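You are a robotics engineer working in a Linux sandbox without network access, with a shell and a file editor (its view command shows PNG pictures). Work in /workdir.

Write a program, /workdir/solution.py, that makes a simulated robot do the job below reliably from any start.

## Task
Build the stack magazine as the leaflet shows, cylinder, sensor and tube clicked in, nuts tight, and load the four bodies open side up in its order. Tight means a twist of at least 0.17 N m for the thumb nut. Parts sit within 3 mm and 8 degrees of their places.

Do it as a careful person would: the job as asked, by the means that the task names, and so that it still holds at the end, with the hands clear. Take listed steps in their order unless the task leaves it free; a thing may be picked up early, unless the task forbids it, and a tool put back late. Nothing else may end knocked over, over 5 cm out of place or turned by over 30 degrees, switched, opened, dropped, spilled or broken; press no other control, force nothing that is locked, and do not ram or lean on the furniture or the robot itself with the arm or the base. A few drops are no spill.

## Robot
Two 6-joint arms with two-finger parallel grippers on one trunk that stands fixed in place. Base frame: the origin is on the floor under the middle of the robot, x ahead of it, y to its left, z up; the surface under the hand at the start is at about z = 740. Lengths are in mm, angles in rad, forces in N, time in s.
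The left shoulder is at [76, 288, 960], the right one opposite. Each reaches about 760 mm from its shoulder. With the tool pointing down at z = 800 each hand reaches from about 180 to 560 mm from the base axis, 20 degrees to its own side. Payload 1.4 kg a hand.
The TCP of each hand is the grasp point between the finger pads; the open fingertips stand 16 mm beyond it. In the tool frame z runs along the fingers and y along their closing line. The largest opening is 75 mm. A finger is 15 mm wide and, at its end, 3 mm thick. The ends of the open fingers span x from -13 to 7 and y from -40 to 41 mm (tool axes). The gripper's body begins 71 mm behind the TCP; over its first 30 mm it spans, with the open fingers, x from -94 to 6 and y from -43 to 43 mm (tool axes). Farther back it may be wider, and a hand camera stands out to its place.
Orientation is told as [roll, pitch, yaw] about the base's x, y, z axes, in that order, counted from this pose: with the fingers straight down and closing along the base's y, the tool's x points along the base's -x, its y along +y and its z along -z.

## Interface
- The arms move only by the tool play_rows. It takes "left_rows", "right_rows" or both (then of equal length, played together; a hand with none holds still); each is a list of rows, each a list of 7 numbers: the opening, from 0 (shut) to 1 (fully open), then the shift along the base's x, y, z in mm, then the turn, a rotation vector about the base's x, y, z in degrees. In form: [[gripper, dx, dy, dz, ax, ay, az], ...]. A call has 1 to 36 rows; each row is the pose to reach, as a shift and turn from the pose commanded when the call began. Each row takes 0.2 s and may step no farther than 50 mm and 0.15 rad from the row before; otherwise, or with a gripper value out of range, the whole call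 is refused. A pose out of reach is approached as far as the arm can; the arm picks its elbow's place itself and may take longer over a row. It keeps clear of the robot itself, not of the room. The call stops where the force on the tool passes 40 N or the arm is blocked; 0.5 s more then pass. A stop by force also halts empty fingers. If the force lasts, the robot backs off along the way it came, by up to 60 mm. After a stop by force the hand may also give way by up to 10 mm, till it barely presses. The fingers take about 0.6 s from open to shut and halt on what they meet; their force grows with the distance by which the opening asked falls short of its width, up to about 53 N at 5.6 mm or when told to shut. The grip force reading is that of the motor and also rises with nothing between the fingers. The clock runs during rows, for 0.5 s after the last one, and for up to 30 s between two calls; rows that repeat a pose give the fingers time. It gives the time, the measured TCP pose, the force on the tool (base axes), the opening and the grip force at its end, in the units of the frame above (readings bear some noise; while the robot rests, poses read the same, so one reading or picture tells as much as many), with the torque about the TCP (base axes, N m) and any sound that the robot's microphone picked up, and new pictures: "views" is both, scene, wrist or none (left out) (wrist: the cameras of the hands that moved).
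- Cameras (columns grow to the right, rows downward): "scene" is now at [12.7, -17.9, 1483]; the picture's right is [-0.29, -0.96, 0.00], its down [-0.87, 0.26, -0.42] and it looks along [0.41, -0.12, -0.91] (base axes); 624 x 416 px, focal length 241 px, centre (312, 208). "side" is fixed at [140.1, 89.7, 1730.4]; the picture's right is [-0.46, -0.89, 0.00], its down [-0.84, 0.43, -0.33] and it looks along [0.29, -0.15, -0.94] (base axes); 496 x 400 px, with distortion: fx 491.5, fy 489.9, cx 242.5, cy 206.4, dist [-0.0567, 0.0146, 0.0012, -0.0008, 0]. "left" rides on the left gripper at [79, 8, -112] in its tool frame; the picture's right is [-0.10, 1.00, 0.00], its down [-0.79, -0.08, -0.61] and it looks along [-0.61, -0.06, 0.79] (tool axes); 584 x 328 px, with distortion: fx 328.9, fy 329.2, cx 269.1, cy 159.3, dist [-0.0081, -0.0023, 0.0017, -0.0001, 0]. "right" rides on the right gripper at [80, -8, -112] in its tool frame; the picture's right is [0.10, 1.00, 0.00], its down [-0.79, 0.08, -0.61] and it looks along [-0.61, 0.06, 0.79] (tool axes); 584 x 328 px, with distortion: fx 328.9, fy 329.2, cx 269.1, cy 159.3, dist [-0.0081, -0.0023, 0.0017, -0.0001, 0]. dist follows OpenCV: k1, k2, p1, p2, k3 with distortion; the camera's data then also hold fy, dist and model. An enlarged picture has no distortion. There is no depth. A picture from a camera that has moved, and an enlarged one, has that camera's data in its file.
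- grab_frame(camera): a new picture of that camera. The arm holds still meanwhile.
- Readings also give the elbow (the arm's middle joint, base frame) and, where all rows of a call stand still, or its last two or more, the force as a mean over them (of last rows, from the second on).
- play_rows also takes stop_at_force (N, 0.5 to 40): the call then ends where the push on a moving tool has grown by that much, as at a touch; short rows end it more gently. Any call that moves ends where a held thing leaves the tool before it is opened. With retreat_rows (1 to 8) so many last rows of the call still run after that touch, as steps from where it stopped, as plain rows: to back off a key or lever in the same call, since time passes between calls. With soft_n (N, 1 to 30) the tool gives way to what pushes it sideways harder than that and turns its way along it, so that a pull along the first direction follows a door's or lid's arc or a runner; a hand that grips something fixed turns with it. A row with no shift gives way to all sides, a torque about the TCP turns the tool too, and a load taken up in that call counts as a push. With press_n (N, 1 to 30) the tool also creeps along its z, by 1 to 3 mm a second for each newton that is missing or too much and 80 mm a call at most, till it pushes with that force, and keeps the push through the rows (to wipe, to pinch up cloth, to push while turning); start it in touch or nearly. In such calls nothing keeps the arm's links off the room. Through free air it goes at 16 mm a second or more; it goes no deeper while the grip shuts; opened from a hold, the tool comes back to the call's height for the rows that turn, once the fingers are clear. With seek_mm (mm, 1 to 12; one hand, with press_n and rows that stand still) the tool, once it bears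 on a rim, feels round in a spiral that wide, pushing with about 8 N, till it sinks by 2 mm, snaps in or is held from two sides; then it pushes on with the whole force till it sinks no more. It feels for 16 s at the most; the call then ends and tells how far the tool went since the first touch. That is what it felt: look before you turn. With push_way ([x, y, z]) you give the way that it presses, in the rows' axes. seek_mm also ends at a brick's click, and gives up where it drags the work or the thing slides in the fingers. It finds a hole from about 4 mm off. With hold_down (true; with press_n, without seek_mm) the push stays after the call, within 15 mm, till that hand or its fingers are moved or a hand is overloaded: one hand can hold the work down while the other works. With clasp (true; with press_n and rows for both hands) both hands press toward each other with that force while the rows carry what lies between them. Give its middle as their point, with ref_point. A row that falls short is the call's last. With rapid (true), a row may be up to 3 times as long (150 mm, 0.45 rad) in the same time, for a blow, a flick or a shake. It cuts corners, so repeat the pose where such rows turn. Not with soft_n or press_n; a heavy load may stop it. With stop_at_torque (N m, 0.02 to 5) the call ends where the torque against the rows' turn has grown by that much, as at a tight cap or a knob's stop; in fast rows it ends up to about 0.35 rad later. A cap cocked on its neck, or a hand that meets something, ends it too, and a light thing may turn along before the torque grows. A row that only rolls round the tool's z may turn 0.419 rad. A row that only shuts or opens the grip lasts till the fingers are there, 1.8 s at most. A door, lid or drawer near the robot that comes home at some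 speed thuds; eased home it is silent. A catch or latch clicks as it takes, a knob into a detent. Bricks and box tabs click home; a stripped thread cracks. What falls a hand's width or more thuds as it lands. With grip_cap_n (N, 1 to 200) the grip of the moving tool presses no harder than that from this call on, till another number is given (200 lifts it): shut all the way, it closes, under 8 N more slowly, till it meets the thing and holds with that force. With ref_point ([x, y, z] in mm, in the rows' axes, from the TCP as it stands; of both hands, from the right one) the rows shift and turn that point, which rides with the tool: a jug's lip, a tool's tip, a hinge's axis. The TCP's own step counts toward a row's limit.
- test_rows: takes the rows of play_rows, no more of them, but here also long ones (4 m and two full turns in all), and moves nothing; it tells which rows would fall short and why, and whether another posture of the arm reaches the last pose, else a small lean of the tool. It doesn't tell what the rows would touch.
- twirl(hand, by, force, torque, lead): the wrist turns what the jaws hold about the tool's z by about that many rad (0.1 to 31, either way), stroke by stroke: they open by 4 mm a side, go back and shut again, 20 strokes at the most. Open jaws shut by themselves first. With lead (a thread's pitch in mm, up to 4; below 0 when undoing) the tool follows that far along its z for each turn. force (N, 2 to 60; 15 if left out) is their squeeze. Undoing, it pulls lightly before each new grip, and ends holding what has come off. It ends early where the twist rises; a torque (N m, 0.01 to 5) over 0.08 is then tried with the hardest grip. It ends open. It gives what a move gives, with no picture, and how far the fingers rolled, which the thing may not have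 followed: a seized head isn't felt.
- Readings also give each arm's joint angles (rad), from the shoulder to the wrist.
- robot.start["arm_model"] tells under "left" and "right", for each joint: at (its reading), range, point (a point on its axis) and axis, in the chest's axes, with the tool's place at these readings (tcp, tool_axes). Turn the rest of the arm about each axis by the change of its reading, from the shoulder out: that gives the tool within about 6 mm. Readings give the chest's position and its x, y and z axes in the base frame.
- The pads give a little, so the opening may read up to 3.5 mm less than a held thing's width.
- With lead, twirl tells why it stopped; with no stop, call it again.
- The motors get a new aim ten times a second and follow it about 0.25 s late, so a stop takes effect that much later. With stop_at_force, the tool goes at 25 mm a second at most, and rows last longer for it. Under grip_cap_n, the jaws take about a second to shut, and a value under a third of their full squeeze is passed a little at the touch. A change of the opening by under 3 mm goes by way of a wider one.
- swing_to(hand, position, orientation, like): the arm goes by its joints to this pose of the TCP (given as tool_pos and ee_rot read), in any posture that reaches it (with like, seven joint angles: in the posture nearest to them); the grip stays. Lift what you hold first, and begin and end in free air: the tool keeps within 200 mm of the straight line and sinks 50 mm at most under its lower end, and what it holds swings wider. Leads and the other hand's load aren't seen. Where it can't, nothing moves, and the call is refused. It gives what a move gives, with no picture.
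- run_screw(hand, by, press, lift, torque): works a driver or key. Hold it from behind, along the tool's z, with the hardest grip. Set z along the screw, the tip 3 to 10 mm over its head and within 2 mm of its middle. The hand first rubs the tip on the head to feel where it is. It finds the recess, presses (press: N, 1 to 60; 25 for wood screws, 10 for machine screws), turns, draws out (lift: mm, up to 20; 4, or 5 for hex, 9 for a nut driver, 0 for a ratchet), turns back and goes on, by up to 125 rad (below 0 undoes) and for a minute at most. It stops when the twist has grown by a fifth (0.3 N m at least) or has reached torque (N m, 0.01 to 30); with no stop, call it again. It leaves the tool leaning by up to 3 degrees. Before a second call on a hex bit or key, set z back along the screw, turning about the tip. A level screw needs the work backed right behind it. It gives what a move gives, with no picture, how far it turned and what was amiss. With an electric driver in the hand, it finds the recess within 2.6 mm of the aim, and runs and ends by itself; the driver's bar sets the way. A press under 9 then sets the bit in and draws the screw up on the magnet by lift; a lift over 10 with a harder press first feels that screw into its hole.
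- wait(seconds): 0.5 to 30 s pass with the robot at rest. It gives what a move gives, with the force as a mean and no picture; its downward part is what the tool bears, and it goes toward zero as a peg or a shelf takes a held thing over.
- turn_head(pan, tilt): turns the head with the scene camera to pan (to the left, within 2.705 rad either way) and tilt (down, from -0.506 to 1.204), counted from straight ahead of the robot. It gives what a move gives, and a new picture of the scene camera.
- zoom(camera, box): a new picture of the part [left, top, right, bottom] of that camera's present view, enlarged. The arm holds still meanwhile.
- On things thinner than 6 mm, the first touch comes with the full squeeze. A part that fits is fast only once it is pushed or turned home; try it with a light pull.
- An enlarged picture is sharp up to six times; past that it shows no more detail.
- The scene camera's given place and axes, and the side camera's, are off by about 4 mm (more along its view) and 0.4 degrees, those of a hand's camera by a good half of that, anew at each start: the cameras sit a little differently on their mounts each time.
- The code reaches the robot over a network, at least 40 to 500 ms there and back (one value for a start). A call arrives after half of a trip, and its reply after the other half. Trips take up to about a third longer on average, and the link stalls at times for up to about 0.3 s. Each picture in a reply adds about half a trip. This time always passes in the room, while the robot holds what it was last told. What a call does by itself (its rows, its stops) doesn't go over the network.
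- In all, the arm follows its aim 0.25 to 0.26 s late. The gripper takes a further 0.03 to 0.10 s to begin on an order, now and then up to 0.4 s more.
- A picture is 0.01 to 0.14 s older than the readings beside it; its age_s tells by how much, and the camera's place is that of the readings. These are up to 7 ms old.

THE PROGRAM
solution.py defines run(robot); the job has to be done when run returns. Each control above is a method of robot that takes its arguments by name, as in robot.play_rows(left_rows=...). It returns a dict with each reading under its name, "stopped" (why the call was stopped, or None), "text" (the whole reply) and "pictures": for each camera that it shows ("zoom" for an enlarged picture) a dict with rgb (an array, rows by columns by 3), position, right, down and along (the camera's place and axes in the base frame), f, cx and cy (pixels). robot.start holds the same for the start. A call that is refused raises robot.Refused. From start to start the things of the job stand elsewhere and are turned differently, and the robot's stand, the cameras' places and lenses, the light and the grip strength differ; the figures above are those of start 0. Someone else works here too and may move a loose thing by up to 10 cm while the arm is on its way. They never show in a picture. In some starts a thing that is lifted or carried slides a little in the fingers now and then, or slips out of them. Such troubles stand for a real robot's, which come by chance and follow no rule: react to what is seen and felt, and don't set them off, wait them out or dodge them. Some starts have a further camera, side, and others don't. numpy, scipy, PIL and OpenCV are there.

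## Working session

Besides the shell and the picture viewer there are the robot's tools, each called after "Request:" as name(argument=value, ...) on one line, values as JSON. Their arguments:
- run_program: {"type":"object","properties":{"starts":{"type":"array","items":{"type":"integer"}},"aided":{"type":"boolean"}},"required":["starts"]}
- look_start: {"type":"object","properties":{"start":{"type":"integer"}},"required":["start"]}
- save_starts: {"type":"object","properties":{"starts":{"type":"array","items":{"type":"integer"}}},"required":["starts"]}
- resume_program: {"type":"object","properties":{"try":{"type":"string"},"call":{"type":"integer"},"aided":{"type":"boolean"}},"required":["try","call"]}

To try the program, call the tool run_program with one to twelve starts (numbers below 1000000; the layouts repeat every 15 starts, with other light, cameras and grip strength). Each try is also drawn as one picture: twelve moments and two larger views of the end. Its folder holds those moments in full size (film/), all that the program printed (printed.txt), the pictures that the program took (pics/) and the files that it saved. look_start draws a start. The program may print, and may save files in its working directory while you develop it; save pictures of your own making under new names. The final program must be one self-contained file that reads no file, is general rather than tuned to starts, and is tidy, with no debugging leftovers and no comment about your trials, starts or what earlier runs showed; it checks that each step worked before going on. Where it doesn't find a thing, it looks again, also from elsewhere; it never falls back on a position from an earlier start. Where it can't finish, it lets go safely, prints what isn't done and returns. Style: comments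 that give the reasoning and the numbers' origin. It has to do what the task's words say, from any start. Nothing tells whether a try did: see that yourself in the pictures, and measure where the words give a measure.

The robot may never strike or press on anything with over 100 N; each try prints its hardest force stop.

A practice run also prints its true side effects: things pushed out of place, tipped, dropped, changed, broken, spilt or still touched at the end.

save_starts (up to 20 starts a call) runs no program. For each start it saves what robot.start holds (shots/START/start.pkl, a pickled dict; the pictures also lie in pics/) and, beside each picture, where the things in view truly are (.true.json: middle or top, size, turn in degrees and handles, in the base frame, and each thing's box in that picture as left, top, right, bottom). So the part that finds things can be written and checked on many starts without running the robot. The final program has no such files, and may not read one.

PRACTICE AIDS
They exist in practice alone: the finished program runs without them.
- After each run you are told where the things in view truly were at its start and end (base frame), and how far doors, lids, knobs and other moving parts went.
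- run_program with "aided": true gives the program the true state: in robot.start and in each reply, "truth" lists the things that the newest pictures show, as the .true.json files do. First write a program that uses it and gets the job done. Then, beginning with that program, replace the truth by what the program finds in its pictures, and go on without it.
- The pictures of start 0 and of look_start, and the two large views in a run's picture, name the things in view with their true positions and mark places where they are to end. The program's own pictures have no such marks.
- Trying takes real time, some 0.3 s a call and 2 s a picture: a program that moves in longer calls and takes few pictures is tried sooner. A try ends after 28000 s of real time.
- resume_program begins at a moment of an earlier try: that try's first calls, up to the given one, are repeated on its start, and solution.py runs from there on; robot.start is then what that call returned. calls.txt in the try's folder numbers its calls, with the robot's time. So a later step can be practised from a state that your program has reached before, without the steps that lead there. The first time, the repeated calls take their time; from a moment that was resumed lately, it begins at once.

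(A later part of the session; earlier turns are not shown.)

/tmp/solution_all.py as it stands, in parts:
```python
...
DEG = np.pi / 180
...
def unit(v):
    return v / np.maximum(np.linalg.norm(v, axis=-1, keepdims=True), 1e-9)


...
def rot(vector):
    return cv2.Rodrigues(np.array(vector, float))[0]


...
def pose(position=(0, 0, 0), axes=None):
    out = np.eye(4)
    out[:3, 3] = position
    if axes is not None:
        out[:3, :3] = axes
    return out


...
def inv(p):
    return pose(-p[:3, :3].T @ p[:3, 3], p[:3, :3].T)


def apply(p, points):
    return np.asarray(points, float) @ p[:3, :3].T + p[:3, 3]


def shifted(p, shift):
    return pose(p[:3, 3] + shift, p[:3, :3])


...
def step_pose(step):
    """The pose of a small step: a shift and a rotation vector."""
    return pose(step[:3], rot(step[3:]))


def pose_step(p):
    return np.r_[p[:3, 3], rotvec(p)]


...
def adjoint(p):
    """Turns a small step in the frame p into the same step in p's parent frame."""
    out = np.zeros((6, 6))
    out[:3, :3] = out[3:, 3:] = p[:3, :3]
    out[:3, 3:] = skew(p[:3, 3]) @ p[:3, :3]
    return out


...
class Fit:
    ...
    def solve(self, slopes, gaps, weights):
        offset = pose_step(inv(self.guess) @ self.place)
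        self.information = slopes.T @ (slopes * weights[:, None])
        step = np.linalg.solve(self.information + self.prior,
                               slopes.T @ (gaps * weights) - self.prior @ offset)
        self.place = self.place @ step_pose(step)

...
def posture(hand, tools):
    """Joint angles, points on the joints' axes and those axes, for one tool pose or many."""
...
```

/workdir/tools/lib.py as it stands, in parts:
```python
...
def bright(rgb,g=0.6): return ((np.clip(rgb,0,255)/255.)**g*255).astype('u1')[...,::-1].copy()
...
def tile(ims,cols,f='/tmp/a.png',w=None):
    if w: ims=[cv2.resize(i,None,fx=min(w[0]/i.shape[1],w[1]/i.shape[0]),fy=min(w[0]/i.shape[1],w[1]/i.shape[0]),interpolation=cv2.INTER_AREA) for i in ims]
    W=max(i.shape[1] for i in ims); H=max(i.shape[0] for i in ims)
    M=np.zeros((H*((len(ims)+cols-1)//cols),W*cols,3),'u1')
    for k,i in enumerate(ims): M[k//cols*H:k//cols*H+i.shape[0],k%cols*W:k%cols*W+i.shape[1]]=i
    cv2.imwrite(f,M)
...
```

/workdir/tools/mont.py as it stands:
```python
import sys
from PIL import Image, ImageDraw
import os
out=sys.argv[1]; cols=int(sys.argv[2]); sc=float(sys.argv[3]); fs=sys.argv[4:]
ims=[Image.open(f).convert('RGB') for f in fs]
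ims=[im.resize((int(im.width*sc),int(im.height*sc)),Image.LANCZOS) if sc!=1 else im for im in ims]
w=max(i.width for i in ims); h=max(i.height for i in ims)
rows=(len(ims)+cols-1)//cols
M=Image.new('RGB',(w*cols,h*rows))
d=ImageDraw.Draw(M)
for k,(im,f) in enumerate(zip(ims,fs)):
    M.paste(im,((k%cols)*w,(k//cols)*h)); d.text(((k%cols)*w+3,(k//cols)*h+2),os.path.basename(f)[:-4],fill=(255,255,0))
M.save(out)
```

View /tmp/a.png

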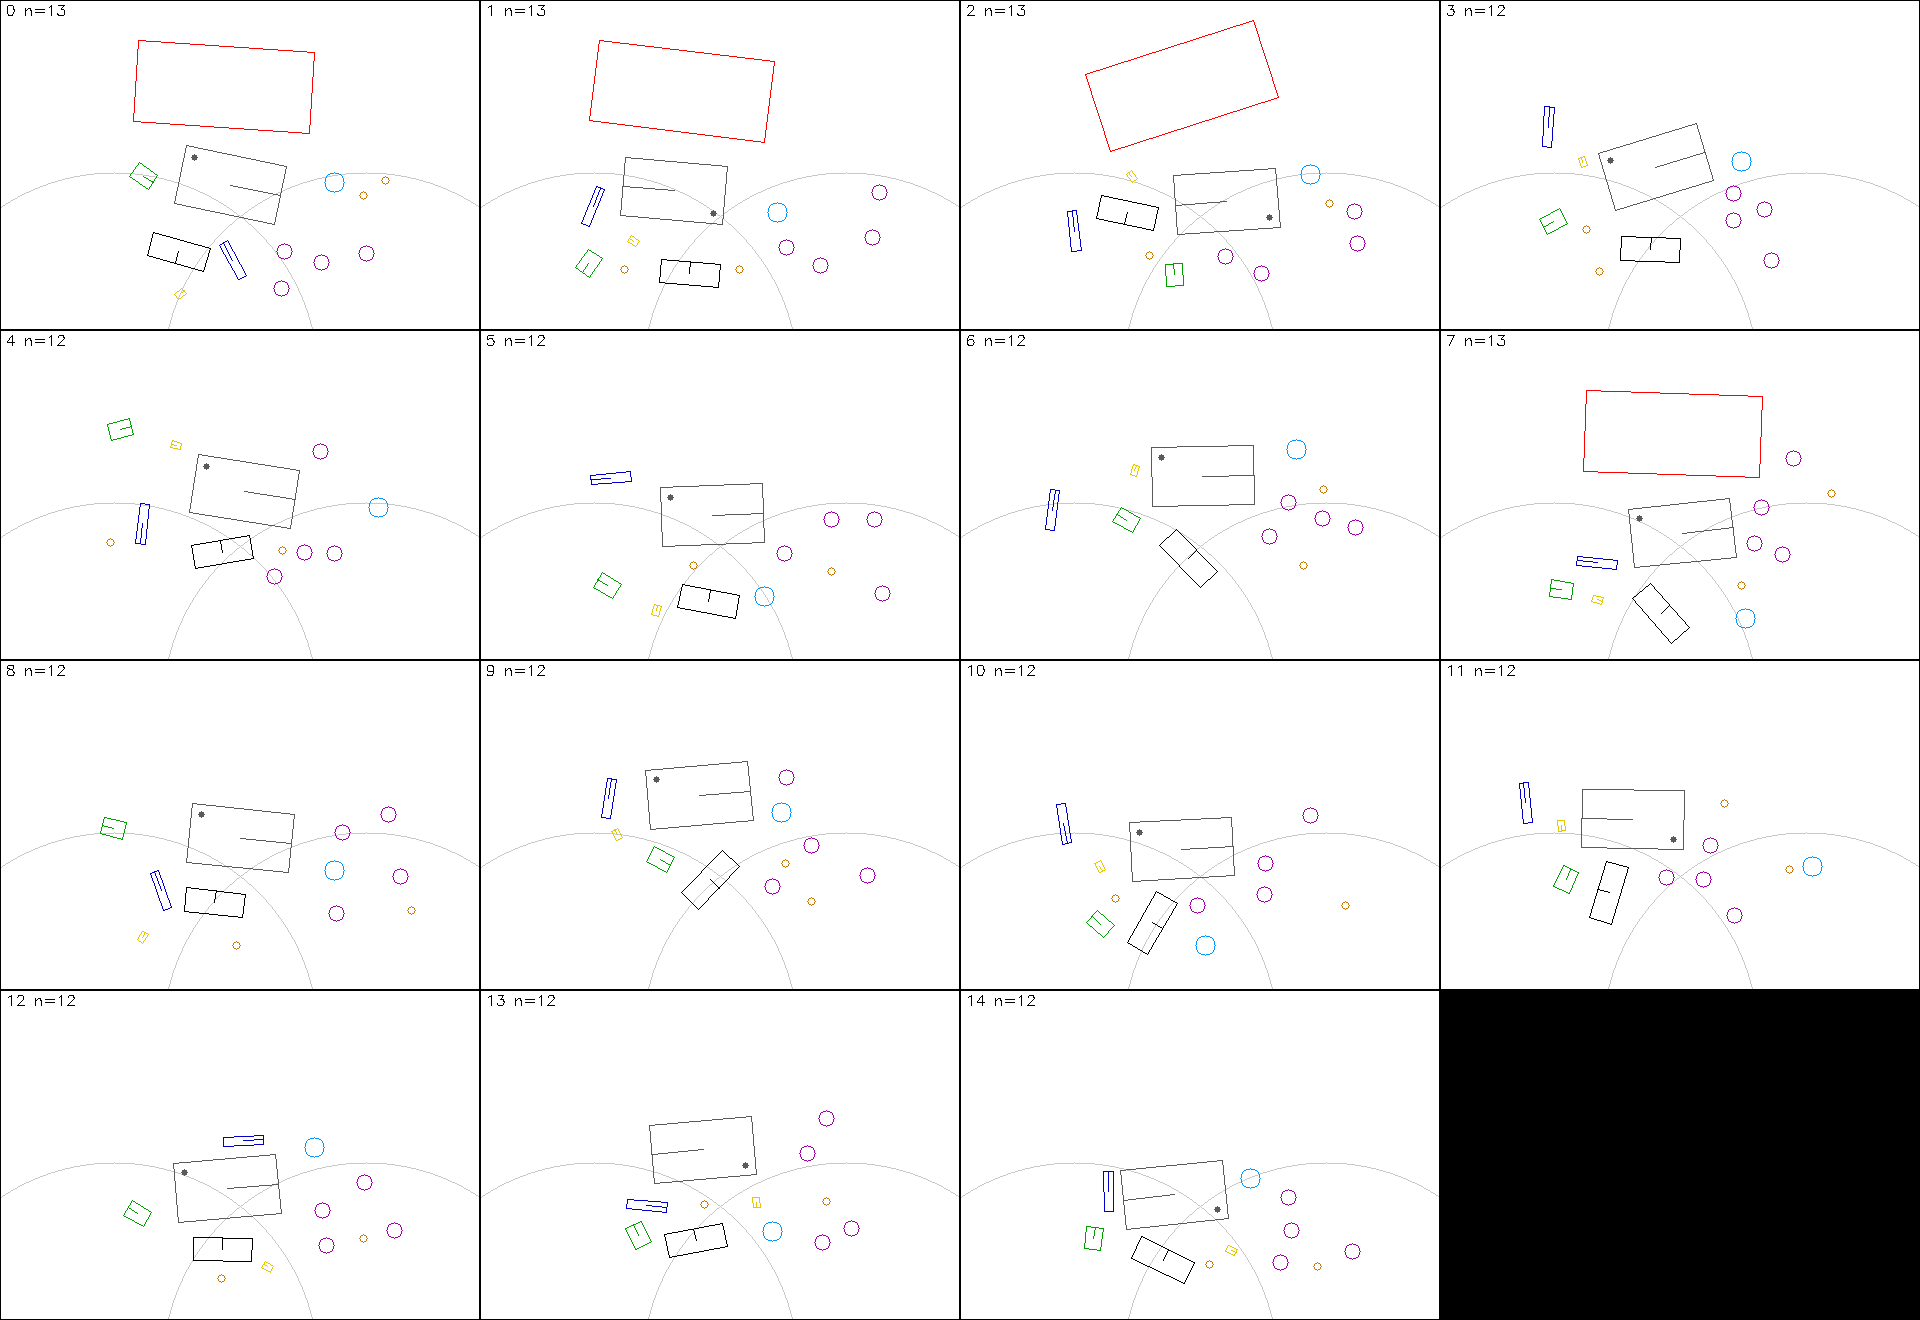

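```bash
cd /workdir
export OMP_NUM_THREADS=1; cat > /tmp/g2.py <<'E'
exec(open('/workdir/tools/lib.py').read())
from scipy.optimize import least_squares
O=pickle.load(open('/tmp/armdata.pkl','rb'))
print(O[0].keys())
def bend(h,T,dq):
    a,p,x=posture(h,T); M=np.eye(4)
    for pi,xi,d in zip(p,x,dq):
        R=rot(xi*d); M=M@pose(pi-R@pi,R)
    return M@T
def grav(h,T):
    a,p,x=posture(h,T); tau=np.zeros(6)
    ms=[((p[1]+p[2])/2,1.2,2),((p[2]+p[3])/2,1.0,3),(p[3],0.35,3),(p[4],0.4,4),(apply(T,(-35,0,-100)),0.8,6)]
    for c,m,n in ms:
        for i in range(n): tau[i]+=np.cross(c-p[i],[0,0,-9.81e-3*m])@x[i]
    return tau
for key in (('007_start14','left'),('007_start14','right'),('004_start12','left')):
    S=[o for o in O if (o['run'],o['hand'])==key]; print(key,len(S))
    if key[0][:3]=='004': S=S[:7]
    h=key[1]
    for o in S: o['T']=o['cam']@inv(o['mount']); o['tau']=grav(h,o['T'])
    for mode in (0,1,2):
        sig=np.r_[[.05]*6,[2.2]*3,[.004]*3,.4,.4,.4,.005,[1e-6,1e-2,1e-2,2e-2,2e-2,2e-2] if mode else [1e-7]*6, [1e-2 if mode==2 else 1e-7]*3]
        def res(x,show=False):
            r=[]
            for o in S:
                tt=bend(h,o['T'],x[:6]+x[16:22]*o['tau']+np.r_[0,0,0,x[22:25]*np.tanh(o['tau'][3:]/0.05)])
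                B=o['truth']@step_pose(np.r_[x[12:15],0,0,x[15]])
                m=o['mount']@step_pose(x[6:12])
                E=pose_step(inv(tt)@B@inv(o['place'])@inv(m))
                if show: print('   ',posture(h,o['T'])[0],o['tau'],E[:3],E[3:]/DEG, np.linalg.solve(adjoint(inv(tt))@np.r_[np.cross(*posture(h,tt)[1:]).T,posture(h,tt)[2].T],E)/DEG)
                r.append(E*np.array([2,2,2,400,400,400]))
            return np.r_[np.concatenate(r),x/sig]
        s=least_squares(res,np.zeros(25),x_scale=sig); x=s.x
        print(mode,'cost',round(s.cost,1),'offs',x[:6]/DEG,'mount',x[6:9],x[9:12]/DEG,'base',x[12:15],'sag',x[16:22]/DEG,x[22:]/DEG)
        if mode==1: res(x,True)
E
python3 /tmp/g2.py; python3 - <<'E'
import json,glob
print({json.load(open(f))['things'][0]['foot_top_z'][0] for f in glob.glob('/workdir/shots/*/pics/000_scene.true.json')})
E
```

```text
dict_keys(['hand', 'run', 'place', 'cov', 'cam', 'truth', 'mount', 'last'])
('007_start14', 'left') 14
0 cost 57.6 offs [-0.92 -0.11  0.59 -1.26 -2.38  0.47] mount [ 1.18  3.84 -2.33] [-0.2   0.04  0.01] base [-0.05 -0.37  0.02] sag [-0. -0.  0.  0.  0. -0.] [ 0. -0. -0.]
1 cost 48.0 offs [-0.95 -0.33 -0.75 -0.96 -2.38  0.46] mount [ 1.25  2.75 -1.24] [-0.21  0.07  0.02] base [-0.2  -0.58  0.1 ] sag [ 0.    0.02  0.21  0.68  0.42 -0.34] [ 0. -0. -0.]
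    [-0.8   0.28  2.    0.55  0.36 -0.2 ] [ 0.    7.11  4.88  0.35  0.16 -0.02] [-0.11 -0.03  0.14] [-0.04 -0.08  0.2 ] [-0.04  0.01  0.05 -0.12 -0.06  0.18]
    [-0.58  0.4   1.91  0.51 -0.01  0.62] [ 0.    7.99  4.85  0.39  0.03 -0.01] [ 0.03  1.11 -0.85] [-0.16  0.18 -0.18] [ 0.05  0.02 -0.28  0.31 -0.21 -0.13]
    [-0.49  0.84  1.2   1.25  0.07 -1.71] [ 0.   10.81  4.76 -0.19 -0.03 -0.01] [ 0.39 -0.03  0.58] [ 0.19  0.03 -0.14] [-0.04 -0.2   0.49 -0.47  0.01 -0.16]
    [-0.28  0.77  1.18  1.21 -0.23  0.19] [ 0.   10.6   4.93 -0.09 -0.11  0.02] [0.68 0.19 0.09] [ 0.01 -0.16 -0.17] [ 0.07 -0.33  0.58 -0.4   0.04 -0.13]
    [-0.37  1.    0.84  1.4  -0.17 -0.18] [ 0.   11.71  4.87 -0.2  -0.1   0.01] [ 0.14 -1.01  0.36] [ 0.12 -0.33  0.05] [-0.1  -0.55  1.01 -0.82  0.07 -0.1 ]
    [-0.52  0.41  1.72  0.82  0.05  1.35] [ 0.    8.34  5.05  0.24  0.09 -0.01] [-0.05  0.52 -0.19] [ 0.01 -0.01 -0.06] [ 0.01  0.09 -0.2   0.12  0.02 -0.04]
    [-0.62  0.66  1.26  1.21  0.13  0.99] [ 0.   10.01  5.03 -0.02  0.13 -0.01] [-0.72 -1.18 -0.22] [-0.11  0.13  0.01] [-0.23 -0.16  0.3  -0.13 -0.18 -0.22]
    [-0.38  0.84  1.07  1.17 -0.22  1.65] [ 0.   11.21  5.15  0.09 -0.04 -0.01] [ 0.69 -0.14 -0.42] [ 0.02 -0.06 -0.19] [ 0.11  0.04 -0.14  0.15  0.06 -0.08]
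    [-0.49  0.55  1.69  0.6  -0.02 -0.74] [ 0.    9.27  4.98  0.37 -0.06  0.02] [-1.22  0.36  0.12] [0.12 0.05 0.05] [ 0.2   0.1  -0.16  0.01  0.19  0.24]
    [-0.71  0.53  1.62  0.75  0.22 -0.15] [ 0.    9.16  5.06  0.27  0.1  -0.01] [ 0.4  -0.44 -0.13] [-0.01  0.    0.14] [-0.09 -0.05  0.1  -0.03 -0.03  0.05]
    [-0.19  0.75  1.23  1.21 -0.33  1.52] [ 0.   10.48  4.93 -0.07 -0.1   0.  ] [ 0.04  0.08 -0.89] [-0.   -0.12 -0.13] [ 0.09  0.01 -0.21  0.21  0.12 -0.04]
    [-0.52  0.73  1.38  0.99  0.15 -0.46] [ 0.   10.26  4.85 -0.    0.05 -0.01] [0.43 0.27 0.34] [0.04 0.18 0.07] [ 0.05  0.06 -0.01  0.08  0.12  0.1 ]
    [-0.66  0.69  1.47  0.77  0.21  1.01] [ 0.   10.24  5.02  0.25  0.16 -0.02] [-1.05 -0.26  0.4 ] [-0.03  0.11  0.15] [-0.16  0.18 -0.14  0.03 -0.15 -0.02]
    [-0.88  0.44  1.71  0.85  0.32 -1.27] [0.   8.43 4.94 0.16 0.1  0.  ] [0.25 0.62 0.54] [-0.17  0.04  0.19] [ 0.01  0.1  -0.02  0.1  -0.02  0.13]
2 cost 45.9 offs [-0.95 -0.33 -0.08 -0.97 -2.39  0.46] mount [ 1.25  2.78 -1.29] [-0.2   0.06  0.01] base [-0.18 -0.56  0.09] sag [ 0.    0.01  0.08  0.11  0.68 -0.04] [ 0.14 -0.03 -0.17]
('007_start14', 'right') 13
0 cost 190.5 offs [ 1.87 -0.67  0.84 -3.77  1.83 -2.73] mount [ 1.68 -1.08 -8.78] [-0.29 -0.09 -0.13] base [ 2.38 -3.74  0.49] sag [-0.  0.  0. -0.  0.  0.] [-0.  0.  0.]
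1 cost 135.2 offs [ 1.84 -3.07  0.91 -3.76  1.76 -2.8 ] mount [ 1.78 -2.65 -7.01] [-0.22 -0.08 -0.13] base [ 1.6  -2.67  0.79] sag [ 0.    0.14  0.13 -0.26  1.78  0.48] [-0.  0.  0.]
    [ 0.68  0.49  1.76  0.47  0.23 -0.47] [0.   8.93 5.09 0.51 0.08 0.  ] [-0.65  0.06  0.09] [-0.32  0.29  0.02] [ 0.    0.35 -0.72  0.79 -0.13 -0.05]
    [ 0.44  1.15  0.63  1.36  0.5  -1.08] [ 0.   12.47  5.04 -0.03  0.2  -0.02] [1.44 1.38 0.45] [ 0.22 -0.28 -0.17] [-0.1  -1.74  3.59 -2.16 -0.17 -0.12]
    [ 0.76  1.03  0.85  1.09 -0.   -0.77] [ 0.   12.24  5.24  0.18 -0.05  0.01] [-1.8   1.13  0.59] [ 0.42 -0.12 -0.14] [ 0.31 -0.39  0.92 -0.92  0.27  0.15]
    [ 0.6   0.6   1.57  0.6   0.17 -0.3 ] [ 0.    9.8   5.18  0.44  0.06 -0.  ] [-0.09 -1.76 -0.06] [-0.11  0.16  0.11] [-0.24  0.29 -0.55  0.48 -0.15 -0.13]
    [ 0.51  0.93  0.96  1.06  0.17 -1.18] [ 0.   11.85  5.3   0.24  0.02  0.01] [ 0.75 -0.15 -0.66] [0.37 0.01 0.07] [-0.06 -0.51  0.9  -0.72  0.12  0.06]
    [0.67 0.93 0.83 1.23 0.04 0.64] [ 0.   11.77  5.21  0.15  0.06 -0.01] [ 0.37 -1.48  0.01] [-0.17 -0.2   0.13] [-0.14 -0.86  1.64 -1.05 -0.06 -0.  ]
    [0.65 1.1  0.65 1.25 0.03 0.18] [ 0.   12.47  5.18  0.11  0.03 -0.  ] [1.65 0.05 0.19] [-0.06 -0.29 -0.05] [ 0.03 -1.45  2.91 -1.75 -0.02 -0.03]
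    [ 0.69  0.97  0.78  1.1  -0.02 -1.89] [ 0.   12.2   5.49  0.43 -0.07  0.02] [-1.44  1.29 -0.49] [0.11 0.36 0.15] [ 0.2  -1.01  2.05 -1.26  0.37  0.33]
    [ 0.62  0.83  1.23  0.75  0.08 -0.26] [ 0.   11.32  5.31  0.39  0.02  0.  ] [ 0.08 -1.32  0.24] [-0.03 -0.12  0.  ] [-0.17  0.01  0.03 -0.14 -0.14 -0.15]
    [ 0.61  0.75  1.32  0.77  0.28 -0.05] [ 0.   10.8   5.24  0.33  0.14 -0.02] [-0.44  0.02  0.23] [-0.23  0.1  -0.1 ] [-0.05  0.25 -0.41  0.3  -0.23 -0.18]
    [ 0.75  0.98  0.77  1.19 -0.09  0.55] [ 0.   12.06  5.29  0.22 -0.01 -0.  ] [ 0.66 -0.33 -0.36] [-0.12 -0.18  0.05] [-0.   -0.71  1.32 -0.82 -0.02  0.02]
    [ 0.88  0.63  1.48  0.73 -0.19  0.54] [ 0.   10.01  5.22  0.37 -0.06 -0.  ] [0.14 0.66 0.26] [-0.05  0.16 -0.06] [ 0.03  0.19 -0.27  0.21 -0.11 -0.01]
    [ 0.96  0.62  1.52  0.82 -0.41  0.41] [ 0.    9.73  4.98  0.18 -0.18  0.02] [-0.33  0.51 -0.64] [ 0.03 -0.01 -0.03] [ 0.1   0.06 -0.21  0.2   0.06  0.08]
2 cost 129.4 offs [ 1.84 -3.17  0.77 -3.66  1.72 -2.84] mount [ 1.75 -2.94 -6.87] [-0.19 -0.08 -0.13] base [ 1.55 -2.61  0.79] sag [-0.    0.15  0.16  0.02  0.35  0.06] [-0.16  0.21  0.27]
('004_start12', 'left') 11
0 cost 16.4 offs [ 0.48  0.1   0.03  0.26  0.87 -1.44] mount [-1.16 -0.59 -0.84] [-0.21  0.05  0.06] base [ 0.25  0.26 -0.  ] sag [-0.  0.  0.  0.  0.  0.] [0. 0. 0.]
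1 cost 13.1 offs [ 0.48 -0.97 -1.23  0.28  0.86 -1.43] mount [-1.18 -0.93 -0.24] [-0.16  0.04  0.06] base [0.14 0.11 0.02] sag [0.   0.07 0.28 0.58 0.28 0.01] [0. 0. 0.]
    [-0.57  0.78  1.06  1.3   0.   -0.57] [ 0.   10.75  5.01 -0.06 -0.04 -0.  ] [ 0.27  0.11 -0.59] [ 0.    0.1  -0.05] [ 0.02  0.   -0.12  0.2   0.06 -0.03]
    [-0.49  0.85  1.13  1.16  0.   -0.49] [ 0.   11.09  4.94 -0.06 -0.03 -0.  ] [-0.54  0.41 -0.52] [-0.03  0.06 -0.15] [ 0.09  0.12 -0.32  0.27  0.   -0.05]
    [-0.63  1.14  0.6   1.4   0.   -0.62] [ 0.   12.41  5.01 -0.05 -0.04  0.  ] [ 0.91 -0.6   0.08] [-0.01 -0.12  0.05] [-0.14 -0.44  0.84 -0.5  -0.08 -0.1 ]
    [-0.66  1.31  0.31  1.52  0.   -0.66] [ 0.   12.81  4.93 -0.05 -0.04  0.  ] [-0.65  0.27 -0.36] [ 0.02 -0.12 -0.08] [ 0.06 -0.16  0.22 -0.17 -0.06 -0.03]
    [-0.52  0.88  1.07  1.2  -0.    1.04] [ 0.   11.25  4.98 -0.05  0.06  0.  ] [-0.19  0.14  0.69] [0.04 0.14 0.08] [-0.05  0.21 -0.2   0.1  -0.09  0.03]
    [-0.64  1.13  0.68  1.34 -0.01  0.93] [ 0.   12.39  5.03 -0.04  0.05  0.  ] [ 0.51 -0.05  0.33] [-0.03 -0.02  0.06] [ 0.04 -0.28  0.62 -0.38 -0.    0.1 ]
    [-0.63  1.26  0.4   1.54  0.01  0.72] [ 0.   12.66  4.89 -0.13  0.05  0.  ] [-0.25 -0.32  0.38] [-0.03 -0.12  0.09] [-0.03 -0.77  1.61 -0.95  0.06  0.05]
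2 cost 12.7 offs [ 0.48 -1.02 -1.13  0.36  0.85 -1.43] mount [-1.22 -1.12 -0.31] [-0.02  0.02  0.04] base [0.14 0.12 0.02] sag [0.   0.08 0.26 0.43 0.02 0.01] [0.19 0.17 0.07]
{740.0}
```

```bash
cd /workdir; python3 tools/mont.py /tmp/a.png 3 1 shots/{1,3,5,8,10,13}/pics/000_left.png shots/{1,3,5}/pics/000_right.png
```

```text
(no output)
```

View /tmp/a.png

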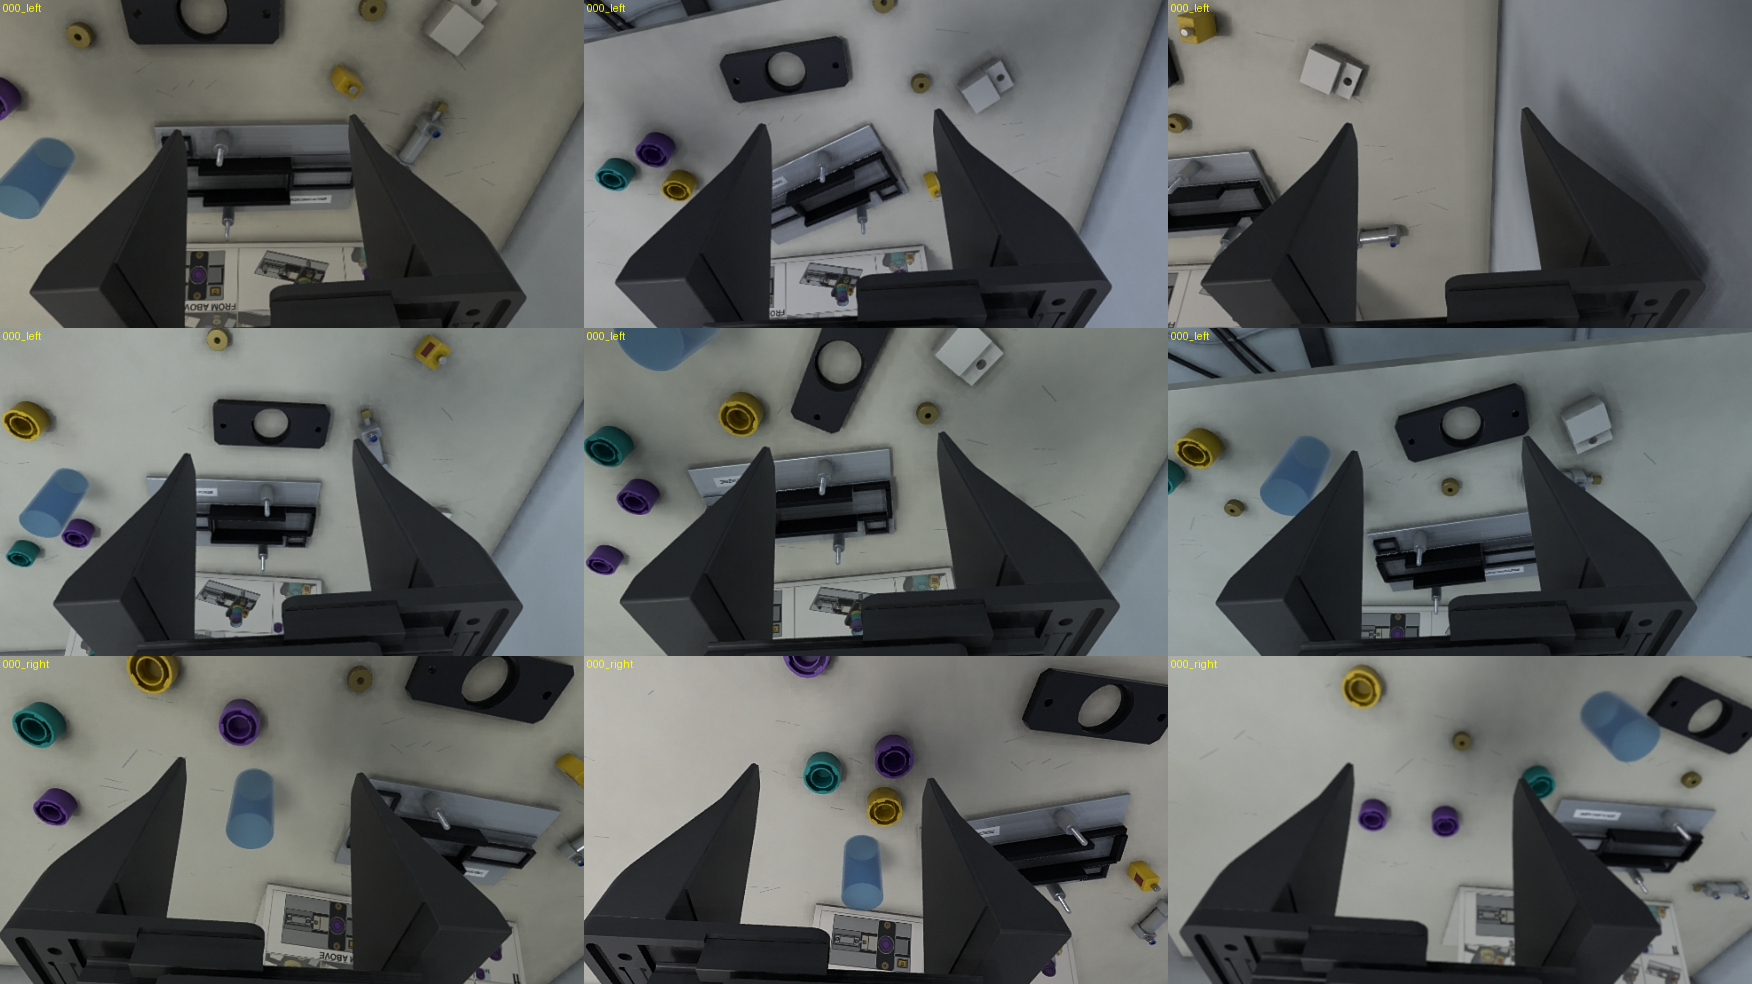

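```bash
cd /workdir; export OMP_NUM_THREADS=1; cat > /tmp/g3.py <<'E'
exec(open('/tmp/g2.py').read().split('for key in')[0])
for key in (('007_start14','left'),('007_start14','right'),('004_start12','left')):
    S=[o for o in O if (o['run'],o['hand'])==key]; print(key,len(S))
    if key[0][:3]=='004': S=S[:7]
    h=key[1]
    for o in S: o['T']=o['cam']@inv(o['mount']); o['tau']=grav(h,o['T']); o['q'],o['p'],o['x']=posture(h,o['T'])
    qm=np.mean([o['q'] for o in S],0)
    for mode in ('','foot','tilt','gain','len','toolrot','foot gain','foot len','foot toolrot','lin','axes'):
        on=lambda k,v: [x if k in mode else 1e-7 for x in v]
        sig=np.r_[[.05]*6,[2.2]*3,[.004]*3,.4,.4,.4,.005,on('foot',[4]*3),on('tilt',[.02]*2),on('gain',[.02]*6),on('len',[3]*4),on('toolrot',[.03]*3),on('axes',[.01]*6)]
        def res(x,show=False):
            r=[]
            for o in S:
                T=o['T']; p=o['p']
                dq=x[:6]+x[21:27]*(o['q']-qm)
                T=shifted(T,x[27]*unit(p[2]-p[1])+x[28]*unit(p[3]-p[2])+x[29]*unit(p[4]-p[3])+x[30]*T[:3,2])
                M=np.eye(4)
                for k,(pi,xi,d) in enumerate(zip(p,o['x'],dq)):
                    R=rot(xi*d+(x[34+k]*np.cross(xi,o['x'][k+1] if k in(0,3,4) else unit(p[k+1]-p[k]) if k<5 else T[:3,0]))); M=M@pose(pi-R@pi,R)
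                tt=M@T
                if mode=='lin':
                    tt=pose(T[:3,3]+sum(d*np.cross(xi,T[:3,3]-pi) for pi,xi,d in zip(p,o['x'],dq)),rot(dq@o['x'])@T[:3,:3])
                R=rot([x[19],x[20],0]); tt=pose(p[0]-R@p[0]+x[16:19],R)@tt@pose((0,0,0),rot(x[31:34]))
                B=o['truth']@step_pose(np.r_[x[12:15],0,0,x[15]])
                m=o['mount']@step_pose(x[6:12])
                E=pose_step(inv(tt)@B@inv(o['place'])@inv(m))
                r.append(E*np.array([2,2,2,400,400,400]))
            return np.r_[np.concatenate(r),x/sig]
        s=least_squares(res,np.zeros(40),x_scale=sig); x=s.x
        print('%-12s'%mode,'cost',round(s.cost,1),'offs',x[:6]/DEG,'mount',x[6:9],'base',x[12:15],(x/sig)[16:][sig[16:]>1e-6])
E
python3 /tmp/g3.py
```

```text
dict_keys(['hand', 'run', 'place', 'cov', 'cam', 'truth', 'mount', 'last'])
('007_start14', 'left') 14
             cost 57.6 offs [-0.92 -0.11  0.59 -1.26 -2.38  0.47] mount [ 1.18  3.84 -2.33] base [-0.05 -0.37  0.02] []
foot         cost 54.2 offs [-0.35 -0.05  0.49 -1.23 -2.38  0.52] mount [ 1.23  3.85 -2.29] base [ 0.04 -0.03  0.  ] [-0.76 -0.97 -0.  ]
tilt         cost 50.7 offs [-0.9   0.23  0.48 -1.26 -2.1   0.39] mount [ 1.25  3.86 -2.41] base [-0.26 -0.62 -0.08] [ 0.14 -0.32]
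gain         cost 43.9 offs [-0.97 -0.37  0.39 -0.78 -2.4   0.31] mount [ 1.17  2.17 -0.32] base [ 0.   -0.25  0.08] [ 0.38 -0.12 -0.3  -0.75  0.   -0.02]
len          cost 55.2 offs [-0.92 -0.07  0.52 -1.24 -2.38  0.44] mount [ 1.18  2.28 -0.26] base [ 0.12 -0.12  0.07] [ 0.06 -0.23  0.26 -1.05]
toolrot      cost 57.5 offs [-0.92 -0.11  0.59 -1.26 -2.38  0.59] mount [ 1.12  4.09 -2.31] base [-0.05 -0.36  0.02] [-0.   -0.06 -0.07]
foot gain    cost 40.8 offs [-0.47 -0.32 -0.08 -0.38 -2.4   0.36] mount [ 1.25  2.5  -0.69] base [ 0.03 -0.03  0.02] [-0.72 -0.8  -0.53  0.27  0.02 -0.18 -0.74 -0.02 -0.03]
foot len     cost 51.8 offs [-0.32 -0.16  0.22 -0.86 -2.37  0.54] mount [ 1.3   2.26 -0.25] base [ 0.04 -0.03  0.03] [-0.65 -1.07 -0.87  0.27 -0.35 -0.1  -1.02]
foot toolrot cost 54.1 offs [-0.35 -0.05  0.49 -1.23 -2.38  0.65] mount [ 1.14  4.09 -2.27] base [ 0.04 -0.03 -0.  ] [-0.76 -0.97  0.    0.   -0.06 -0.08]
lin          cost 58.1 offs [-0.92 -0.12  0.6  -1.27 -2.38  0.48] mount [ 1.14  3.98 -2.44] base [-0.04 -0.35  0.02] []
axes         cost 43.3 offs [-0.74  0.12  0.28 -0.69 -2.    0.9 ] mount [ 1.14  4.21 -2.96] base [-0.21 -0.56  0.12] [-0.31  0.48 -0.07  0.86  0.95 -0.16]
('007_start14', 'right') 13
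             cost 190.5 offs [ 1.87 -0.67  0.84 -3.77  1.83 -2.73] mount [ 1.68 -1.08 -8.78] base [ 2.38 -3.74  0.49] []
foot         cost 39.1 offs [ 1.2   0.6  -0.35 -4.17  1.82 -2.6 ] mount [ 1.03 -1.16 -6.77] base [ 0.01 -0.13 -0.05] [-3.22 -0.55  1.35]
tilt         cost 170.7 offs [ 1.91 -2.49  0.89 -3.55  2.18 -2.85] mount [ 1.77 -1.69 -8.14] base [ 2.1  -3.37  0.38] [-0.66  1.32]
gain         cost 95.4 offs [ 1.86 -2.5   2.89 -4.16  1.79 -2.63] mount [ 1.56 -3.99 -4.11] base [ 0.96 -1.71  0.46] [ 1.16 -0.23 -1.18 -0.91  0.38  0.05]
len          cost 63.2 offs [ 1.93 -0.29  0.12 -3.73  1.83 -2.54] mount [ 1.38 -2.22 -6.04] base [ 0.18 -0.62  0.03] [-0.64 -1.98  1.1  -2.16]
toolrot      cost 189.0 offs [ 1.87 -0.66  0.83 -3.75  1.83 -2.07] mount [ 0.87 -0.34 -8.78] base [ 2.37 -3.72  0.48] [ 0.09 -0.2  -0.39]
foot gain    cost 31.5 offs [ 1.19 -0.2  -0.34 -3.33  1.82 -2.61] mount [ 1.13 -2.75 -4.64] base [ 0.   -0.12 -0.02] [-2.97 -0.34  0.46  0.54  0.51  0.15 -0.2   0.21  0.01]
foot len     cost 35.2 offs [ 1.19  0.26 -0.58 -3.58  1.82 -2.61] mount [ 1.13 -3.15 -4.2 ] base [ 0.02 -0.14 -0.01] [-3.47 -0.78  0.28  0.85  0.01  0.17 -0.87]
foot toolrot cost 38.7 offs [ 1.21  0.61 -0.35 -4.16  1.82 -1.94] mount [ 0.34 -0.95 -6.79] base [ 0.01 -0.13 -0.05] [-3.21 -0.55  1.36  0.07 -0.07 -0.39]
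lin          cost 189.8 offs [ 1.9  -0.73  0.88 -3.75  1.84 -2.76] mount [ 1.87 -0.71 -8.86] base [ 2.28 -3.82  0.48] []
axes         cost 181.6 offs [ 1.88 -0.51  0.7  -3.16  2.1  -2.66] mount [ 1.57 -0.47 -9.39] base [ 2.23 -3.53  0.42] [-0.53 -0.05 -0.04  0.26  1.23 -0.01]
('004_start12', 'left') 11
             cost 16.4 offs [ 0.48  0.1   0.03  0.26  0.87 -1.44] mount [-1.16 -0.59 -0.84] base [ 0.25  0.26 -0.  ] []
foot         cost 14.4 offs [ 0.36  0.49  0.06 -0.2   0.86 -1.43] mount [-1.09  0.05 -1.38] base [ 0.02  0.01 -0.03] [-0.19  0.44  0.64]
tilt         cost 15.2 offs [ 0.53 -0.17  0.18  0.2   1.32 -1.46] mount [-1.13 -0.53 -0.7 ] base [ 0.22  0.19 -0.  ] [ 0.41 -0.09]
gain         cost 12.6 offs [ 0.49 -0.03 -0.12  0.52  0.87 -1.44] mount [-1.18 -1.45  0.48] base [0.17 0.15 0.05] [ 0.2   0.28  0.05 -0.35  0.08  0.07]
len          cost 13.5 offs [ 0.48  0.21 -0.03  0.17  0.87 -1.44] mount [-1.15 -0.55 -0.63] base [0.09 0.04 0.01] [ 0.29 -0.53 -0.05 -0.1 ]
toolrot      cost 15.8 offs [ 0.48  0.11  0.01  0.29  0.87 -1.35] mount [-1.04 -0.11 -0.78] base [ 0.23  0.24 -0.01] [-0.05 -0.14 -0.04]
foot gain    cost 11.6 offs [ 0.31  0.19 -0.36  0.51  0.87 -1.5 ] mount [-1.19 -0.52 -0.54] base [ 0.02 -0.    0.01] [ 0.02  0.46 -0.15  0.11  0.34  0.18 -0.28  0.08  0.08]
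foot len     cost 12.8 offs [ 0.33  0.29 -0.1   0.15  0.87 -1.48] mount [-1.17 -0.49 -0.67] base [0.02 0.01 0.  ] [-0.25  0.58 -0.07  0.53 -0.13 -0.09 -0.14]
foot toolrot cost 14.0 offs [ 0.35  0.48  0.06 -0.19  0.87 -1.35] mount [-0.98  0.33 -1.23] base [ 0.02  0.01 -0.03] [-0.17  0.45  0.68 -0.05 -0.11 -0.05]
lin          cost 16.3 offs [ 0.48  0.1   0.03  0.27  0.86 -1.45] mount [-1.15 -0.53 -0.86] base [ 0.25  0.26 -0.  ] []
axes         cost 15.4 offs [ 0.36  0.2  -0.06  0.64  0.95 -1.25] mount [-1.16 -0.19 -1.48] base [ 0.15  0.15 -0.02] [-0.19 -0.08 -0.34  0.04  0.7  -0.27]
```

```bash
cd /workdir; export OMP_NUM_THREADS=1
cat > /tmp/f.py <<'E'
exec(open('/workdir/tools/lib.py').read())
s,log=pickle.load(open('runs/007_start14/log.pkl','rb'))
last=s; ims=[]
for i,(n,k,r) in enumerate(log):
    if 'left_tool_pos' in r: last=r
    if i>len(log)-40 or i<6: print(i,n,{a:b for a,b in k.items() if 'rows' not in a},(r.get('what') or {}).get('name') if isinstance(r.get('what'),dict) else r.get('what'),last['left_gripper_width'],last['right_gripper_width'],list(r.get('pictures',{})))
E
python3 /tmp/f.py
```

```text
0 swing_to {'hand': 'left', 'position': [200, 520, 1000], 'orientation': [0, 0, 0]} None 75.1 74.9 []
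1 swing_to {'hand': 'right', 'position': [200, -520, 1000], 'orientation': [0, 0, 0]} None 75.1 74.9 []
2 turn_head {'pan': 0.0, 'tilt': 1.0} None 75.1 74.9 ['scene']
3 swing_to {'hand': 'left', 'position': [np.float64(337.23838729762633), np.float64(85.77819102503632), np.float64(864.1775652797023)], 'orientation': [np.float64(0.29125816510119673), np.float64(-0.37692342902976206), np.float64(-0.5948733004803503)]} None 75.1 74.9 []
4 play_rows {} None 75.1 74.9 []
5 grab_frame {'camera': 'left'} magazine base 75.1 74.9 ['left']
248 grab_frame {'camera': 'right'} light sensor 75.0 74.9 ['right']
249 zoom {'camera': 'right', 'box': [np.float64(175.3045863238164), np.float64(56.54071123178258), np.float64(365.3045863238164), np.float64(162.9407112317826)]} light sensor 75.0 74.9 ['zoom']
250 play_rows {} None 75.0 74.9 []
251 play_rows {} None 75.0 74.9 []
252 swing_to {'hand': 'right', 'position': [np.float64(500.84028984477305), np.float64(-158.17655655592682), np.float64(851.8878106441582)], 'orientation': [np.float64(-0.11001509515300611), np.float64(-0.17518248368273537), np.float64(1.5837668521565251)]} None 75.0 74.9 []
253 play_rows {} None 75.0 74.9 []
254 grab_frame {'camera': 'right'} stack tube 75.0 74.9 ['right']
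255 zoom {'camera': 'right', 'box': [np.float64(138.6292500806399), np.float64(37.39119397874134), np.float64(398.6292500806399), np.float64(182.99119397874136)]} stack tube 75.0 74.9 ['zoom']
256 swing_to {'hand': 'right', 'position': [np.float64(457.41463100572287), np.float64(-90.53198417223433), np.float64(838.0310281795008)], 'orientation': [np.float64(0.07109773706312805), np.float64(-0.46250383970331566), np.float64(-0.6869926827056266)]} None 75.0 74.9 []
257 play_rows {} None 75.0 74.9 []
258 grab_frame {'camera': 'right'} stack tube 75.0 74.9 ['right']
259 zoom {'camera': 'right', 'box': [np.float64(138.25895823151), np.float64(39.10296559736307), np.float64(398.25895823151), np.float64(184.7029655973631)]} stack tube 75.0 74.9 ['zoom']
260 swing_to {'hand': 'right', 'position': [np.float64(469.113356160076), np.float64(-94.29340227615312), np.float64(847.9312103307564)], 'orientation': [np.float64(0.19153671803484368), np.float64(-0.23201207764349774), np.float64(-0.9966986919317917)]} None 75.0 74.9 []
261 play_rows {} None 75.0 74.9 []
262 grab_frame {'camera': 'right'} stack tube 75.0 74.9 ['right']
263 zoom {'camera': 'right', 'box': [np.float64(140.22055118898805), np.float64(37.77906200468553), np.float64(400.22055118898805), np.float64(183.37906200468555)]} stack tube 75.0 74.9 ['zoom']
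264 swing_to {'hand': 'right', 'position': [np.float64(484.20317632347064), np.float64(-175.72586154534753), np.float64(834.8006154190516)], 'orientation': [np.float64(0.30933135791960414), np.float64(-0.4557355012277666), np.float64(0.7565998722778484)]} None 75.0 74.9 []
265 play_rows {} None 75.0 74.9 []
266 grab_frame {'camera': 'right'} stack tube 75.0 74.9 ['right']
267 zoom {'camera': 'right', 'box': [np.float64(139.39659011379968), np.float64(38.2183578464132), np.float64(399.3965901137997), np.float64(183.81835784641322)]} stack tube 75.0 74.9 ['zoom']
268 swing_to {'hand': 'right', 'position': [np.float64(478.18116105663006), np.float64(-147.5964514197929), np.float64(851.5192507501727)], 'orientation': [np.float64(-0.2490593952344266), np.float64(-0.14473746214819316), np.float64(1.2036302280553794)]} None 75.0 74.9 []
269 play_rows {} None 75.0 74.9 []
270 grab_frame {'camera': 'right'} stack tube 75.0 74.9 ['right']
271 zoom {'camera': 'right', 'box': [np.float64(139.59203871508726), np.float64(37.360773420949926), np.float64(399.59203871508726), np.float64(182.96077342094995)]} stack tube 75.0 74.9 ['zoom']
272 swing_to {'hand': 'right', 'position': [np.float64(468.18637473856165), np.float64(-140.2615718880544), np.float64(849.2902415302565)], 'orientation': [np.float64(0.2172988380638995), np.float64(-0.186798194869348), np.float64(0.03551577641561575)]} None 75.0 74.9 []
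273 play_rows {} None 75.0 74.9 []
274 grab_frame {'camera': 'right'} stack tube 75.0 74.9 ['right']
275 zoom {'camera': 'right', 'box': [np.float64(139.0282747758286), np.float64(35.21045421709684), np.float64(399.0282747758286), np.float64(180.81045421709686)]} stack tube 75.0 74.9 ['zoom']
276 play_rows {} None 75.0 74.9 []
277 play_rows {} None 75.0 52.9 []
278 grab_frame {'camera': 'right'} None 75.0 52.9 ['right']
279 play_rows {} None 75.0 30.0 []
280 grab_frame {'camera': 'right'} None 75.0 30.0 ['right']
281 play_rows {} None 75.0 11.0 []
282 grab_frame {'camera': 'right'} None 75.0 11.0 ['right']
283 play_rows {} None 75.0 74.5 []
284 grab_frame {'camera': 'right'} None 75.0 74.5 ['right']
285 swing_to {'hand': 'right', 'position': [200, -520, 1000], 'orientation': [0, 0, 0]} None 75.0 74.5 []
286 grab_frame {'camera': 'scene'} None 75.0 74.5 ['scene']
```

```bash
cd /workdir; export OMP_NUM_THREADS=1; cat > /tmp/f.py <<'E'
exec(open('/workdir/tools/lib.py').read())
s,log=pickle.load(open('runs/007_start14/log.pkl','rb'))
ims=[cv2.resize(bright(log[i][2]['pictures']['right']['rgb'],0.45),None,fx=1.6,fy=1.6,interpolation=cv2.INTER_CUBIC) for i in (284,278,280,282)]
tile(ims,2)
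E
python3 /tmp/f.py
```

```text
(no output)
```

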